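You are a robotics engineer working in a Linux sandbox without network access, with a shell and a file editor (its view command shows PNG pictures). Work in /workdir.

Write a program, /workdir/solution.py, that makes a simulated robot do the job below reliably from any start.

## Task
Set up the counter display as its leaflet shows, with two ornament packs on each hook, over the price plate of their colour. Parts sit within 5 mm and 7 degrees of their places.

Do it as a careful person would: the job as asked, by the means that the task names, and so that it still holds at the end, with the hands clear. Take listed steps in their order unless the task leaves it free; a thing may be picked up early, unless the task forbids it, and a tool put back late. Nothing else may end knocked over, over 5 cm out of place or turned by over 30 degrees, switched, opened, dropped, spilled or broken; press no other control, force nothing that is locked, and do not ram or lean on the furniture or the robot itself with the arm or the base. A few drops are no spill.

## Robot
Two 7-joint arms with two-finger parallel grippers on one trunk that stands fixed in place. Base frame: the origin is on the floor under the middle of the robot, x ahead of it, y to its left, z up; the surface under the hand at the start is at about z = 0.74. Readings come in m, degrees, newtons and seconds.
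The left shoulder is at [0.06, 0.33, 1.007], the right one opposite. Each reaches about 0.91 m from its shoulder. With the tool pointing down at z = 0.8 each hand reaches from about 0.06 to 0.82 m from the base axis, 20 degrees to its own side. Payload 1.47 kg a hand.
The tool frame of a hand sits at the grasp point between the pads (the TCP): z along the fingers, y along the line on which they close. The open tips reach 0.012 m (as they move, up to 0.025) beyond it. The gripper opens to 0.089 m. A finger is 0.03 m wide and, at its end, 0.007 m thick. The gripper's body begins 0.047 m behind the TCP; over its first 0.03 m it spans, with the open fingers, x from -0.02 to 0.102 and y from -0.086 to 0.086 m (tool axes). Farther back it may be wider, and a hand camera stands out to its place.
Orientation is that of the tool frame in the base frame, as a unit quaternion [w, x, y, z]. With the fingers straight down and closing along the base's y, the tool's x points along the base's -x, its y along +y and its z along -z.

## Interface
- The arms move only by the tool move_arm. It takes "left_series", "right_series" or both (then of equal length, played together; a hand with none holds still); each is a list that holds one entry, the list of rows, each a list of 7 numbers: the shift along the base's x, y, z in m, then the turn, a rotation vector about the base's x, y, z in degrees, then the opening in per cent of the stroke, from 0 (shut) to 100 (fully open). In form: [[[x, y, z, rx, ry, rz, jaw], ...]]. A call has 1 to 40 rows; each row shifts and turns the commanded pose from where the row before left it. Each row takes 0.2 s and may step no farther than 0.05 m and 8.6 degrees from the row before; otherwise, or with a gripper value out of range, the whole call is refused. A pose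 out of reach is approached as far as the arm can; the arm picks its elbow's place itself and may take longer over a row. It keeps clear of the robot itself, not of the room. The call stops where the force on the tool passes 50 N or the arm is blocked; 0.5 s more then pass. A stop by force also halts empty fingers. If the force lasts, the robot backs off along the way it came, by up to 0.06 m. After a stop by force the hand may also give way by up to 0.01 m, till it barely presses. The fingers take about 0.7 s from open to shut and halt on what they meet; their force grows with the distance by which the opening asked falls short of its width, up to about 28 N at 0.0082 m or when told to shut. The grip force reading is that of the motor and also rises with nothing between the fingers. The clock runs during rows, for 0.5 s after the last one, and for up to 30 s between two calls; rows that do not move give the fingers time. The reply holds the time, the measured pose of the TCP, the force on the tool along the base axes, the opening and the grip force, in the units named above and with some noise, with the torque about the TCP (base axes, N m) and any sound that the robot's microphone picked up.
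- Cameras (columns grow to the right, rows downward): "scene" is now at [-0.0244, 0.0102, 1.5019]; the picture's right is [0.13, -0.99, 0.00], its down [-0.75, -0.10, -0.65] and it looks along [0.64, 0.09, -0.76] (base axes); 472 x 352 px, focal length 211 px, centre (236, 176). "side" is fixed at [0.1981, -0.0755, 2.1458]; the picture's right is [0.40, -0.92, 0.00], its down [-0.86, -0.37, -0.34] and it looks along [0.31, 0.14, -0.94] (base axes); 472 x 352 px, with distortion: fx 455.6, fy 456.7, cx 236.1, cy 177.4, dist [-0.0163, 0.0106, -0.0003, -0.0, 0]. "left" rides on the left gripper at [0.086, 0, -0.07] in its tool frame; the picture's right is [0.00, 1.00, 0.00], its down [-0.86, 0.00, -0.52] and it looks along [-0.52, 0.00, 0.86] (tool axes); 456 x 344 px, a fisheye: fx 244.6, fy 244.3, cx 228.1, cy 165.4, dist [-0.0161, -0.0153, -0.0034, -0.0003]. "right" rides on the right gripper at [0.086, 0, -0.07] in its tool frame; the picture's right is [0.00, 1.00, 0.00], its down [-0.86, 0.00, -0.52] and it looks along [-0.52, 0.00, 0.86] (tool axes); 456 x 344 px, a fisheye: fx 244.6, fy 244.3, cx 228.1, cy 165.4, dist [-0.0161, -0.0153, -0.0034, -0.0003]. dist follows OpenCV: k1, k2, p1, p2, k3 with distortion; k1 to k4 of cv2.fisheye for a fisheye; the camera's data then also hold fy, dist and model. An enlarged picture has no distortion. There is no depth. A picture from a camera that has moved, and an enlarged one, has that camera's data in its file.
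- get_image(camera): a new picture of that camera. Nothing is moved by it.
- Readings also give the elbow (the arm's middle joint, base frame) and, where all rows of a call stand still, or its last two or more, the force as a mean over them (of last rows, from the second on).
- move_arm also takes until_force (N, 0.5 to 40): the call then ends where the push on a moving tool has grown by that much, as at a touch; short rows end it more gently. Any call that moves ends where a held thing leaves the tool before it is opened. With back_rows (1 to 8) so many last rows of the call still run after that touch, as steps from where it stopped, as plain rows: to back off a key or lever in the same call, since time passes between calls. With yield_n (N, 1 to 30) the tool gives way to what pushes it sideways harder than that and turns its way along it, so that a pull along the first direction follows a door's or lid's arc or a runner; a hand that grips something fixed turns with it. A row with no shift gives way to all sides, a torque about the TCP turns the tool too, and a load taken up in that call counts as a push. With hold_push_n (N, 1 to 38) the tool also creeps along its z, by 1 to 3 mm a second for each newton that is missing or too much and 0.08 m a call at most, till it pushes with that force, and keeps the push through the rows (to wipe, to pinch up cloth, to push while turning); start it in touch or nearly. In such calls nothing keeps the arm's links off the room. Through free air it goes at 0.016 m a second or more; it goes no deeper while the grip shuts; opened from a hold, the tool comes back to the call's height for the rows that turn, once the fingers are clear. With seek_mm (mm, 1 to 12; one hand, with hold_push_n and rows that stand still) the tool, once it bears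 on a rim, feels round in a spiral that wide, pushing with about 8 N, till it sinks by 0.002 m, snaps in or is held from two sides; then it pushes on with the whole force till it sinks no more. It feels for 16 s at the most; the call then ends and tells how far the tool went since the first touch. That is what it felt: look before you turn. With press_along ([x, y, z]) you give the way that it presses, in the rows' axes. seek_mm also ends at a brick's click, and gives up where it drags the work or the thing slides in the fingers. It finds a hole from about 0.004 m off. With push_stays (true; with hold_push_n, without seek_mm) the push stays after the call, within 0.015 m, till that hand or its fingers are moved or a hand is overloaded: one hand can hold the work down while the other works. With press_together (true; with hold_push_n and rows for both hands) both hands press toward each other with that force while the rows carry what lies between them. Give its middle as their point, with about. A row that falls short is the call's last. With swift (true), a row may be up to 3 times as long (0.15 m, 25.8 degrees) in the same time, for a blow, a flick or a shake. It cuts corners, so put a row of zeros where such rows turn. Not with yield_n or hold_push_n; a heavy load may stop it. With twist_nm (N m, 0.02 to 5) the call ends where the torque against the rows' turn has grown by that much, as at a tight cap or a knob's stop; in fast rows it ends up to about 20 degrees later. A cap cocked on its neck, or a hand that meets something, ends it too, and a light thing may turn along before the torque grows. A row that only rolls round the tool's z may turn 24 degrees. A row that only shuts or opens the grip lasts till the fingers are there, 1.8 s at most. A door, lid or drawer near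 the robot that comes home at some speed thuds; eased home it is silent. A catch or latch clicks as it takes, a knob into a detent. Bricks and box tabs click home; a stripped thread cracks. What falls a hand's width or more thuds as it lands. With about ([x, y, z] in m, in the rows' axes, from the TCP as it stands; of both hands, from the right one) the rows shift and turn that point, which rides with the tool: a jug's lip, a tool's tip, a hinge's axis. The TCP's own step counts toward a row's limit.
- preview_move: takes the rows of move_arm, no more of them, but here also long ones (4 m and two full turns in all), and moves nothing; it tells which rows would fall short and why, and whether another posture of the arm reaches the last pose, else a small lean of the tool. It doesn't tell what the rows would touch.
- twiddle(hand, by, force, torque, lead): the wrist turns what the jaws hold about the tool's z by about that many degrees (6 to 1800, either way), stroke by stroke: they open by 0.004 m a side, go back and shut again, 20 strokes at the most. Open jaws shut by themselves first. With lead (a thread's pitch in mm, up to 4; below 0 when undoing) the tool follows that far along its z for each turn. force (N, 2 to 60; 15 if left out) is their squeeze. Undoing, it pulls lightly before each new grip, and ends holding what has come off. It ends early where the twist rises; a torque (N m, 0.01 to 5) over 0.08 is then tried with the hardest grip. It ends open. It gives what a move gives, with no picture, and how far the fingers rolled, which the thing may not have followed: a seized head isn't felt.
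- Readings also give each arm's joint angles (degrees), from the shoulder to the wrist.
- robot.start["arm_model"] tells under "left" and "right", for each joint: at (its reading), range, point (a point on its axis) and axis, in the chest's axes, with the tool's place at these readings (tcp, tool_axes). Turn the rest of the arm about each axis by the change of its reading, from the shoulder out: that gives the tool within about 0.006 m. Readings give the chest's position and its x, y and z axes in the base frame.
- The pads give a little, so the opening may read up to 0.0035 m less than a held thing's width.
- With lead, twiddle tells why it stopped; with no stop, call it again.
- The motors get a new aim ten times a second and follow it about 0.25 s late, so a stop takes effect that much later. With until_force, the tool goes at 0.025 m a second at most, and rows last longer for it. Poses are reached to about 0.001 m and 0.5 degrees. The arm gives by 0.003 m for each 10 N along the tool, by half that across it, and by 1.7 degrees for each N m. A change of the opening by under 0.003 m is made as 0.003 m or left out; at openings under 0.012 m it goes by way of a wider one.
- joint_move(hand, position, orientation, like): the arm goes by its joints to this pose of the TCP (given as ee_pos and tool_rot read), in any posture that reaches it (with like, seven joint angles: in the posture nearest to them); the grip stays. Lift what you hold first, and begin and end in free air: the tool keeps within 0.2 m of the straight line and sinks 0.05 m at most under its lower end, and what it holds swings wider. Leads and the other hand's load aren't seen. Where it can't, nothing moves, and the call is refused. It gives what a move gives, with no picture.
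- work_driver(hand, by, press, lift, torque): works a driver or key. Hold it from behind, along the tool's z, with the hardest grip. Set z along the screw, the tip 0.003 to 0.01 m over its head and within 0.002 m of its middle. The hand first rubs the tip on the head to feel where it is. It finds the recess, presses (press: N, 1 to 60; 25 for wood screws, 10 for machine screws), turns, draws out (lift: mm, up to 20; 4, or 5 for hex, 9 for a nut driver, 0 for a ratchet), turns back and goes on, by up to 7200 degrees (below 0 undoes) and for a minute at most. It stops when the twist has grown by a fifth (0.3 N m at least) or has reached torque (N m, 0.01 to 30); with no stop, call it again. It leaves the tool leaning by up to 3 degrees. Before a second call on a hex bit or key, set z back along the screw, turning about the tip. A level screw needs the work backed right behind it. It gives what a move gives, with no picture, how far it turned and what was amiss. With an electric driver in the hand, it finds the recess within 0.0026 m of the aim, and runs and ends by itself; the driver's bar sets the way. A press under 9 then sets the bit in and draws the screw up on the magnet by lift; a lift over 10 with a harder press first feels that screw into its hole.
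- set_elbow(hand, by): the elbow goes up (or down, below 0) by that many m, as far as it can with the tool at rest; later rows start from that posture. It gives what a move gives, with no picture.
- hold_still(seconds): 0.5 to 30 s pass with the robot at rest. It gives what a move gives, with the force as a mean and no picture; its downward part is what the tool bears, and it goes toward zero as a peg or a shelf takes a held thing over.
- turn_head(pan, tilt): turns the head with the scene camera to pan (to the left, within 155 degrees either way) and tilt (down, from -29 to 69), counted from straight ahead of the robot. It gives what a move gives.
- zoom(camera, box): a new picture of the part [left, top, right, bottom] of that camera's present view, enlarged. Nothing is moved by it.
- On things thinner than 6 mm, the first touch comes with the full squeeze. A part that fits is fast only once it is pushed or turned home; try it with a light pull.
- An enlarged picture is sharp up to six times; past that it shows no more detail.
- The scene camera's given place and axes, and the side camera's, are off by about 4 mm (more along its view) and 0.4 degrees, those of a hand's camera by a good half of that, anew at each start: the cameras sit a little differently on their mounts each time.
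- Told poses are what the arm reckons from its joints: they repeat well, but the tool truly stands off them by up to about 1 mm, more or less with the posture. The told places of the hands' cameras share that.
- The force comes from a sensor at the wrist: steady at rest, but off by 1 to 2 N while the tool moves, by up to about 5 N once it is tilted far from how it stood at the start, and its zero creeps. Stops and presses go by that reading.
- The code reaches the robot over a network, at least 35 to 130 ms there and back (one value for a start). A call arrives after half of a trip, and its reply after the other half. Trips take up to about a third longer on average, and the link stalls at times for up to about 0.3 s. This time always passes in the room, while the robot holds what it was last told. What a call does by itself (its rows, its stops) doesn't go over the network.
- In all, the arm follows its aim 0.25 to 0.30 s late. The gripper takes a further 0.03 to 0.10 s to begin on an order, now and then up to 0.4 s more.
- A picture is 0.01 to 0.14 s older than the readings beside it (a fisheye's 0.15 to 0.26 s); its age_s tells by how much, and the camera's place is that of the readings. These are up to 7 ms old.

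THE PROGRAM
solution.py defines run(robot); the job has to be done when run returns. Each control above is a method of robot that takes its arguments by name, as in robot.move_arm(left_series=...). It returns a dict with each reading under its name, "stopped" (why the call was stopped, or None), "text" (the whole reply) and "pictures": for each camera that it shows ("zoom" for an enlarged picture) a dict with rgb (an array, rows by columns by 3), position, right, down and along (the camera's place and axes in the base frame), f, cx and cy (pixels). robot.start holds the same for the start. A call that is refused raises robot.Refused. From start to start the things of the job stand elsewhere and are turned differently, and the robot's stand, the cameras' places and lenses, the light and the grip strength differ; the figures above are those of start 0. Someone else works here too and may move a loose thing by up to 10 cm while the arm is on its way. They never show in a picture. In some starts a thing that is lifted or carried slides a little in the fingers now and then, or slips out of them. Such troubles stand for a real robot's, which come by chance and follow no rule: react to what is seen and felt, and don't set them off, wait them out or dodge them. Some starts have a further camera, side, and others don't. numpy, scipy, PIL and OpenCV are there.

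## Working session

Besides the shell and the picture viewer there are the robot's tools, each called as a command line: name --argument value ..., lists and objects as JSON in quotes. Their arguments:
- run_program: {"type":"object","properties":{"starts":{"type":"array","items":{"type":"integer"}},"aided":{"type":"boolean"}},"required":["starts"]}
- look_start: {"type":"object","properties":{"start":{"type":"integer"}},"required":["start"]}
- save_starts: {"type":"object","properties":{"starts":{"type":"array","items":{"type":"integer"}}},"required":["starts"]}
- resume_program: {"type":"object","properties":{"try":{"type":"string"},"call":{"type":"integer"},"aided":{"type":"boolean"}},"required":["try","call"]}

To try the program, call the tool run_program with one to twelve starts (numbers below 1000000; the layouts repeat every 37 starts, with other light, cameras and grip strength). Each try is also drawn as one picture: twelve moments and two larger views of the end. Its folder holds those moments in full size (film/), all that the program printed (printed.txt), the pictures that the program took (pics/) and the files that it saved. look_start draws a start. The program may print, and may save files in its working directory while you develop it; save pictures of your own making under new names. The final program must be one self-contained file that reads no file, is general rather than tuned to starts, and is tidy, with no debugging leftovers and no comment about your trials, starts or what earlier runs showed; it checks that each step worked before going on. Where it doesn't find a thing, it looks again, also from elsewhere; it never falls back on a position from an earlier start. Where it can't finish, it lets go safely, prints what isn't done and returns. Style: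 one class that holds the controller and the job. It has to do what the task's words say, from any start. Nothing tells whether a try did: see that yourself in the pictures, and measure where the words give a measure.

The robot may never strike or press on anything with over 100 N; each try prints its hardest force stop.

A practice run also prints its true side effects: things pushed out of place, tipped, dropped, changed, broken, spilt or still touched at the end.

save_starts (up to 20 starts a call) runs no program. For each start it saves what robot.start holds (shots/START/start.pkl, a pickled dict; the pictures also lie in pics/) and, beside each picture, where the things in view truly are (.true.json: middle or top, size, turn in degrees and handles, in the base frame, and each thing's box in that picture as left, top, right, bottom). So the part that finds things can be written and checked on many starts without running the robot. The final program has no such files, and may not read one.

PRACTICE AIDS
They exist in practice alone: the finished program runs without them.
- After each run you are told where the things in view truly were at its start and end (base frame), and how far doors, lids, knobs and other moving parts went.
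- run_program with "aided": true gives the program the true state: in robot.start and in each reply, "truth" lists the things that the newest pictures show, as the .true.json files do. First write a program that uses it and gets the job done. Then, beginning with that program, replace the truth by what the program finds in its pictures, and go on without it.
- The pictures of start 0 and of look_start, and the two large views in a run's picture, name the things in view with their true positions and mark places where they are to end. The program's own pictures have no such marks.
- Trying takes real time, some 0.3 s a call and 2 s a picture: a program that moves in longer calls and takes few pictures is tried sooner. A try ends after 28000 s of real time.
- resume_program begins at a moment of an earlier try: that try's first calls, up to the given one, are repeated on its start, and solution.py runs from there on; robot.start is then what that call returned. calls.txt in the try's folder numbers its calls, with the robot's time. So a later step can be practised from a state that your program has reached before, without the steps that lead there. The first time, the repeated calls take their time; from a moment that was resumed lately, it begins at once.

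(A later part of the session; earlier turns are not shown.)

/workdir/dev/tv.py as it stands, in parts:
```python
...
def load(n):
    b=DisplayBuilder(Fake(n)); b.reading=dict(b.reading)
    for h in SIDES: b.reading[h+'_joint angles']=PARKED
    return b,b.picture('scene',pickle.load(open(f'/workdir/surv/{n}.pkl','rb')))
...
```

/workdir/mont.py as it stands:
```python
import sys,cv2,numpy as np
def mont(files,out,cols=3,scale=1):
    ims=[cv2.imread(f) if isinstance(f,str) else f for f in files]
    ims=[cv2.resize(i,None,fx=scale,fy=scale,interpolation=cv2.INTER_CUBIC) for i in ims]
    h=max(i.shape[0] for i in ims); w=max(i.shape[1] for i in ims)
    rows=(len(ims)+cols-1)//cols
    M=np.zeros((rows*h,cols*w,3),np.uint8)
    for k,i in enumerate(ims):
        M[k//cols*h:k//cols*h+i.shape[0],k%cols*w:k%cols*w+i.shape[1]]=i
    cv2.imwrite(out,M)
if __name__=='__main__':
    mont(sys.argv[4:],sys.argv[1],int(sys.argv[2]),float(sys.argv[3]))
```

```bash
cd /workdir; cat dev/kin.py; cat dev/tv.py; cat dev/tvall.sh; cat dev/t2.py
```

```text
import numpy as np, cv2, pickle
from scipy.spatial.transform import Rotation
def turn(axis, degrees):
    a = np.radians(degrees); i, j = {'x': (1, 2), 'y': (2, 0), 'z': (0, 1)}[axis]
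    T = np.zeros(np.shape(a) + (4, 4)) + np.eye(4)
    T[..., i, i] = T[..., j, j] = np.cos(a); T[..., j, i] = np.sin(a); T[..., i, j] = -np.sin(a)
    return T
def shift(x=0., y=0., z=0.):
    T = np.zeros(np.broadcast(x, y, z).shape + (4, 4)) + np.eye(4)
    T[..., 0, 3], T[..., 1, 3], T[..., 2, 3] = x, y, z
    return T
def unit(v): return v / (np.linalg.norm(v, axis=-1, keepdims=True) + 1e-12)
def dot(a, b): return (a * b).sum(-1)
UPPER, FORE, HAND = np.array([52.5, 0, 293.]), np.array([-77.5, 0, 342.5]), np.array([-76., 0, 246.8])
LOW = np.array([-175, -116, -175, -3, -175, -95, -175.]); HIGH = np.array([175, 118, 175, 181, 175, 178, 175.])
SH = {'left': np.array([60, 330, 1007.]), 'right': np.array([60, -330, 1007.])}
def fk(h, q):
    q = np.moveaxis(np.asarray(q, float), -1, 0)
    e = shift(*SH[h]) @ turn('z', -q[0]) @ turn('y', q[1]) @ turn('z', -q[2]) @ shift(*UPPER)
    w = e @ turn('y', q[3]) @ shift(*FORE)
    return w @ turn('z', -q[4]) @ turn('y', q[5]) @ shift(*HAND) @ turn('z', 180 - q[6]), e, w
def ik(h, T, q7=np.arange(-165, 166, 3.)):
    """T (n,4,4) -> q (n, m, 2, 7), swivel, valid"""
    R6 = (T[:, None] @ turn('z', q7 - 180))[..., :3, :3]
    d = T[:, None, :3, 3] - R6 @ HAND - SH[h]
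    L = np.linalg.norm(d, axis=-1); n = d / L[..., None]; a6 = R6[..., 1]
    u, v = np.linalg.norm(UPPER), np.linalg.norm(FORE)
    au, av = np.arctan2(UPPER[0], UPPER[2]), np.arctan2(FORE[0], FORE[2])
    cb = (L * L - u * u - v * v) / (2 * u * v); bend = np.arccos(np.clip(cb, -1, 1)); q4 = bend + au - av
    ae = au + np.arctan2(v * np.sin(bend), u + v * np.cos(bend))
    na = dot(n, a6); side = a6 - na[..., None] * n; s = np.linalg.norm(side, axis=-1) + 1e-9; side /= s[..., None]
    c = -na / np.tan(q4 - ae) / s
    ok = (abs(cb) < 1) & (abs(c) < 1); c = np.clip(c, -1, 1)
    out = []; sw = []
    for sg in (1, -1):
        k = c[..., None] * side + sg * np.sqrt(1 - c * c)[..., None] * np.cross(n, side)
        y = np.cross(n, k); ca, sa = np.cos(ae)[..., None], np.sin(ae)[..., None]
        z, x = ca * n - sa * k, sa * n + ca * k
        f = np.where(x[..., 2] > 0, -1, 1)
        x4 = np.cos(q4)[..., None] * x - np.sin(q4)[..., None] * z; z4 = np.cross(x4, y)
        out.append(np.degrees(np.stack([-np.arctan2(f * z[..., 1], f * z[..., 0]), f * np.arccos(np.clip(z[..., 2], -1, 1)), -np.arctan2(f * y[..., 2], -f * x[..., 2]), q4,
            -np.arctan2(-dot(x4, a6), dot(y, a6)), np.arctan2(-dot(z4, R6[..., 0]), dot(z4, R6[..., 2])), np.radians(q7) + 0 * q4], -1)))
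        sw.append(np.degrees(np.arctan2(y[..., 2], -k[..., 2])))
    q = np.stack(out, 2); return q, np.stack(sw, 2), ok[..., None] & ((q > LOW) & (q < HIGH)).all(-1)
def best(h, T, sw0=0):
    q, sw, ok = ik(h, T[None]); c = np.where(ok & (abs(q[..., 4]) < 120), abs(sw - sw0), 1e9).ravel(); i = c.argmin()
    return (q.reshape(-1, 7)[i], sw.ravel()[i]) if c[i] < 1e8 else (None, None)
def tool(p, yaw=0, tilt=0, roll=0): return shift(*p) @ turn('z', yaw) @ turn('y', 180 - tilt) @ turn('z', roll)
def swivel(h, q):
    T, e, w = fk(h, q); n = unit(w[:3, 3] - SH[h]); y = e[:3, 1]; return np.degrees(np.arctan2(y[2], -np.cross(y, n)[2]))
import sys,pickle,json,time,numpy as np,cv2
sys.path.insert(0,'/workdir'); from mont import mont
exec(''.join(open(f'/workdir/dev/p{i}.py').read() for i in(1,2)))
np.set_printoptions(suppress=True,precision=1,linewidth=170)
class Fake:
    def __init__(s,n): s.start=pickle.load(open(f'/workdir/shots/{n%37}/start.pkl','rb'))
def load(n):
    b=DisplayBuilder(Fake(n)); b.reading=dict(b.reading)
    for h in SIDES: b.reading[h+'_joint angles']=PARKED
    return b,b.picture('scene',pickle.load(open(f'/workdir/surv/{n}.pkl','rb')))
def truth(n):
    out=[]
    for t in json.load(open(f'/workdir/shots/{n%37}/pics/000_scene.true.json'))['things']:
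        k={'crossbar':'bar'}.get(t['name'].split()[-1],t['name'].split()[-1]); c=np.array(t['centre'])*1000
        T=shift(c[0],c[1],max(740,t['foot_top_z'][0]*1000))@turn('z',t['yaw'])
        if k=='hook': T=T@shift(y=34.3)
        out.append(SimpleNamespace(kind=k,pose=T,shape=SHAPES[k],place=None,colour={'snow':'blue','peng':'red','star':'green'}.get(t['name'][:4],{'base':'white','upright':'pale','hook':'dark'}.get(k))))
    for p,c in zip(sorted([t for t in out if t.kind=='plate'],key=lambda t:-t.pose[0,3]),('red','blue','green')): p.colour=c
    return out
def yaw(T): return np.degrees(np.arctan2(T[1,0],T[0,0]))
def cmp(th,tr):
    c=[t for t in tr if t.kind==th.kind]
    if not c: return 'at %s %.0f'%(th.pose[:2,3],yaw(th.pose))
    t=min(c,key=lambda t:norm(t.pose[:3,3]-th.pose[:3,3])); m=180 if th.kind in('pack','plate','bar') else 360
    return 'd %s %.1f'%(th.pose[:3,3]-t.pose[:3,3],(yaw(th.pose)-yaw(t.pose)+m/2)%m-m/2)
def draw(b,pic,things=None,k=1):
    im=cv2.resize(pic.image[:,:,::-1].clip(0,255).astype('u1'),None,fx=k,fy=k,interpolation=cv2.INTER_CUBIC)
    for th in things or b.things:
        for u in b.outline(pic,th.shape,th.pose,b.screens(pic,[th]))[1]: cv2.circle(im,tuple(((u*k-.5)*16).astype(int)),8,(255,0,255),-1,cv2.LINE_AA,4)
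    return im
if __name__=='__main__':
  for n in map(int,sys.argv[1:]):
    b,pic=load(n); tr=truth(n); t=time.time()
    b.find(pic,'leaflet','white',1,lambda s:s[:,0]>450); t1=time.time()-t
    b.map_top(pic); b.search(pic,False); t2=time.time()-t; b.map_clutter(pic)
    print('==',n,'%.1f %.1f %.1f'%(t1,t2,time.time()-t),'missing',b.wanted(),len(b.clutter))
    for th in b.things:
        c=cmp(th,tr); v=[float(a) for a in c.replace('[',' ').replace(']',' ').split()[1:]]
        if len(sys.argv)==2 or th.why[0]<.68 or th.why[1]<.33 or c[0]=='d' and (norm(np.array(v[:2]))>19 or abs(v[2])>1 or abs(v[3])>5): print('  ',th.kind,th.colour,c,[float(a) for a in th.why[:3]],th.why[3])
    im=draw(b,pic); im[b.debug>0]//=2
    for u in b.project(pic,b.bare[::3]).astype(int): cv2.circle(im,tuple(u),1,(0,160,0),-1)
    cv2.imwrite(f'/workdir/v/s{n}.png',im); pickle.dump((b.things,b.top,b.bare,b.clutter),open(f'/workdir/surv/w{n}.pkl','wb'))
export OMP_NUM_THREADS=1 OPENBLAS_NUM_THREADS=1
python3 tv.py 0 1 2 5 10 11 > /tmp/a.txt 2>&1 & python3 tv.py 12 14 19 21 23 31 > /tmp/b.txt 2>&1; wait; cat /tmp/a.txt /tmp/b.txt | sed 's/np.float64//g'
def run(robot):
    for h,s in(('left',1),('right',-1)):
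        q=np.array([-53.,-20,2,118,1,82,-111]); T=fk('left',q)[0]; M=np.diag([1,s,1,1.]); T=M@T@M
        o=Rotation.from_matrix(T[:3,:3]).as_quat()
        r=robot.joint_move(hand=h,position=(T[:3,3]/1000).tolist(),orientation=[o[3],*o[:3]],like=q.tolist()); print(r[h+'_joint angles'],r['stopped'])
    robot.turn_head(pan=3,tilt=48)
    p=robot.get_image(camera='scene')['pictures']['scene']
    X=np.array([[x,y,z] for x,z,ys in((.2,.74,(-.42,.45)),(.45,.74,(-.55,.62)),(.95,.95,(-.55,.62))) for y in ys])-p['position']
    u=np.c_[p['cx']+p['f']*(X@p['right'])/(X@p['along']),p['cy']+p['f']*(X@p['down'])/(X@p['along'])]
    lo,hi=u.min(0),u.max(0); H,W=p['rgb'].shape[:2]; k=min(6,*(3*np.array([W,H])/(hi-lo))); size=np.array([W,H])/k; o=(lo+hi)/2-1.5*size
    print(k,k*p['f'],lo,hi)
    tiles=[]
    for j in range(3):
        for i in range(3):
            a=o+size*[i,j]; tiles.append(robot.zoom(camera='scene',box=[*map(float,a),*map(float,a+size)])['pictures']['zoom'])
    print([(t['f'],t['cx'],t['cy']) for t in tiles])
    pickle.dump((p,tiles),open('survey.pkl','wb'))
```

```bash
cd /workdir; ls v | head -50; ls runs; ls start0/pics; python3 -c "
import json
d=json.load(open('shots/0/pics/000_scene.true.json'))
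print(d.keys())
for t in d['things']: print(t)
"
```

```text
a.png
b.png
c.png
d.png
s0.png
s1.png
s10.png
s11.png
s12.png
s14.png
s19.png
s2.png
s21.png
s23.png
s31.png
s5.png
side0.png
side12.png
side24.png
side36.png
003_start0
004_start21
005_start0
006_start0
007_start0
008_start0
008_start1
009_start10
009_start11
009_start12
009_start14
009_start19
009_start2
009_start21
009_start23
009_start31
009_start5
000_left.json
000_left.png
000_right.json
000_right.png
000_scene.json
000_scene.png
000_side.json
000_side.png
dict_keys(['time_s', 'things'])
{'name': 'display base', 'centre': [0.648, 0.062, 0.763], 'size': [0.29, 0.13, 0.046], 'yaw': -64.0, 'tilt': 0, 'foot_top_z': [0.74, 0.786], 'box': [209, 153, 276, 191]}
{'name': 'slotted upright', 'centre': [0.705, 0.427, 0.82], 'size': [0.02, 0.02, 0.15], 'yaw': -85.0, 'tilt': 0, 'foot_top_z': [0.745, 0.895], 'box': [166, 147, 174, 156]}
{'name': 'slotted upright', 'centre': [0.71, 0.357, 0.82], 'size': [0.02, 0.02, 0.15], 'yaw': 95.0, 'tilt': 0, 'foot_top_z': [0.745, 0.895]}
{'name': 'notched crossbar', 'centre': [0.48, 0.122, 0.755], 'size': [0.265, 0.006, 0.022], 'yaw': -92.0, 'tilt': 0, 'foot_top_z': [0.744, 0.766], 'box': [193, 192, 255, 205]}
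{'name': 'bar hook', 'centre': [0.695, 0.489, 0.755], 'size': [0.016, 0.081, 0.031], 'yaw': 80.0, 'tilt': 0, 'foot_top_z': [0.739, 0.77], 'box': [152, 153, 163, 163]}
{'name': 'snowflake ornament pack', 'centre': [0.827, -0.113, 0.778], 'size': [0.044, 0.018, 0.076], 'yaw': 155.0, 'tilt': 0, 'foot_top_z': [0.74, 0.816]}
{'name': 'snowflake ornament pack', 'centre': [0.451, -0.103, 0.778], 'size': [0.044, 0.018, 0.076], 'yaw': 127.0, 'tilt': 0, 'foot_top_z': [0.74, 0.816], 'box': [271, 201, 284, 217]}
{'name': 'price plate', 'centre': [0.623, 0.385, 0.76], 'size': [0.046, 0.004, 0.03], 'yaw': -85.0, 'tilt': 0, 'foot_top_z': [0.745, 0.775], 'box': [169, 165, 179, 169]}
{'name': 'bar hook', 'centre': [0.427, 0.26, 0.755], 'size': [0.016, 0.081, 0.031], 'yaw': -179.0, 'tilt': 0, 'foot_top_z': [0.739, 0.77], 'box': [180, 203, 199, 210]}
{'name': 'penguin ornament pack', 'centre': [0.879, -0.194, 0.778], 'size': [0.044, 0.018, 0.076], 'yaw': -78.0, 'tilt': 0, 'foot_top_z': [0.74, 0.816]}
{'name': 'penguin ornament pack', 'centre': [0.644, -0.236, 0.778], 'size': [0.044, 0.018, 0.076], 'yaw': -140.0, 'tilt': 0, 'foot_top_z': [0.74, 0.816], 'box': [301, 167, 313, 184]}
{'name': 'price plate', 'centre': [0.663, 0.388, 0.76], 'size': [0.046, 0.004, 0.03], 'yaw': -85.0, 'tilt': 0, 'foot_top_z': [0.745, 0.775], 'box': [171, 159, 181, 163]}
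{'name': 'bar hook', 'centre': [0.772, 0.462, 0.755], 'size': [0.016, 0.081, 0.031], 'yaw': 14.0, 'tilt': 0, 'foot_top_z': [0.739, 0.77]}
{'name': 'star ornament pack', 'centre': [0.464, -0.192, 0.778], 'size': [0.044, 0.018, 0.076], 'yaw': -77.0, 'tilt': 0, 'foot_top_z': [0.74, 0.816], 'box': [292, 202, 307, 215]}
{'name': 'star ornament pack', 'centre': [0.638, -0.159, 0.778], 'size': [0.044, 0.018, 0.076], 'yaw': 75.0, 'tilt': 0, 'foot_top_z': [0.74, 0.816], 'box': [284, 168, 296, 182]}
{'name': 'price plate', 'centre': [0.583, 0.382, 0.76], 'size': [0.046, 0.004, 0.03], 'yaw': -85.0, 'tilt': 0, 'foot_top_z': [0.745, 0.775], 'box': [166, 171, 177, 175]}
```

View /workdir/v/s0.png

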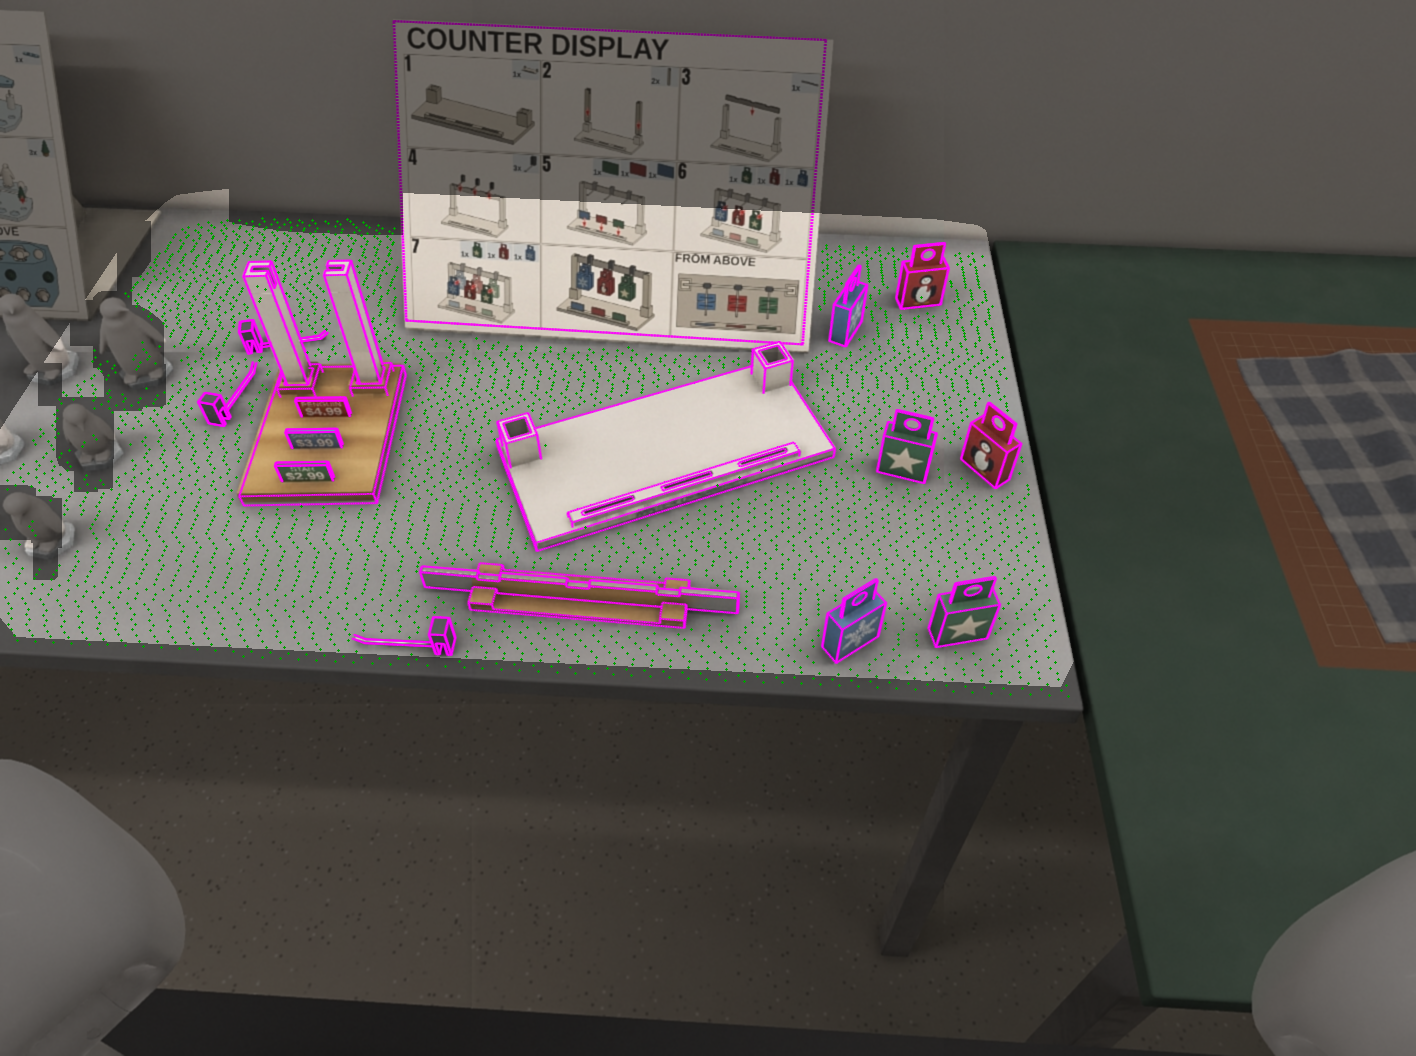

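```bash
cd /workdir; python3 mont.py v/a.png 2 0.62 v/s1.png v/s11.png v/s14.png v/s21.png
```

```text
(no output)
```

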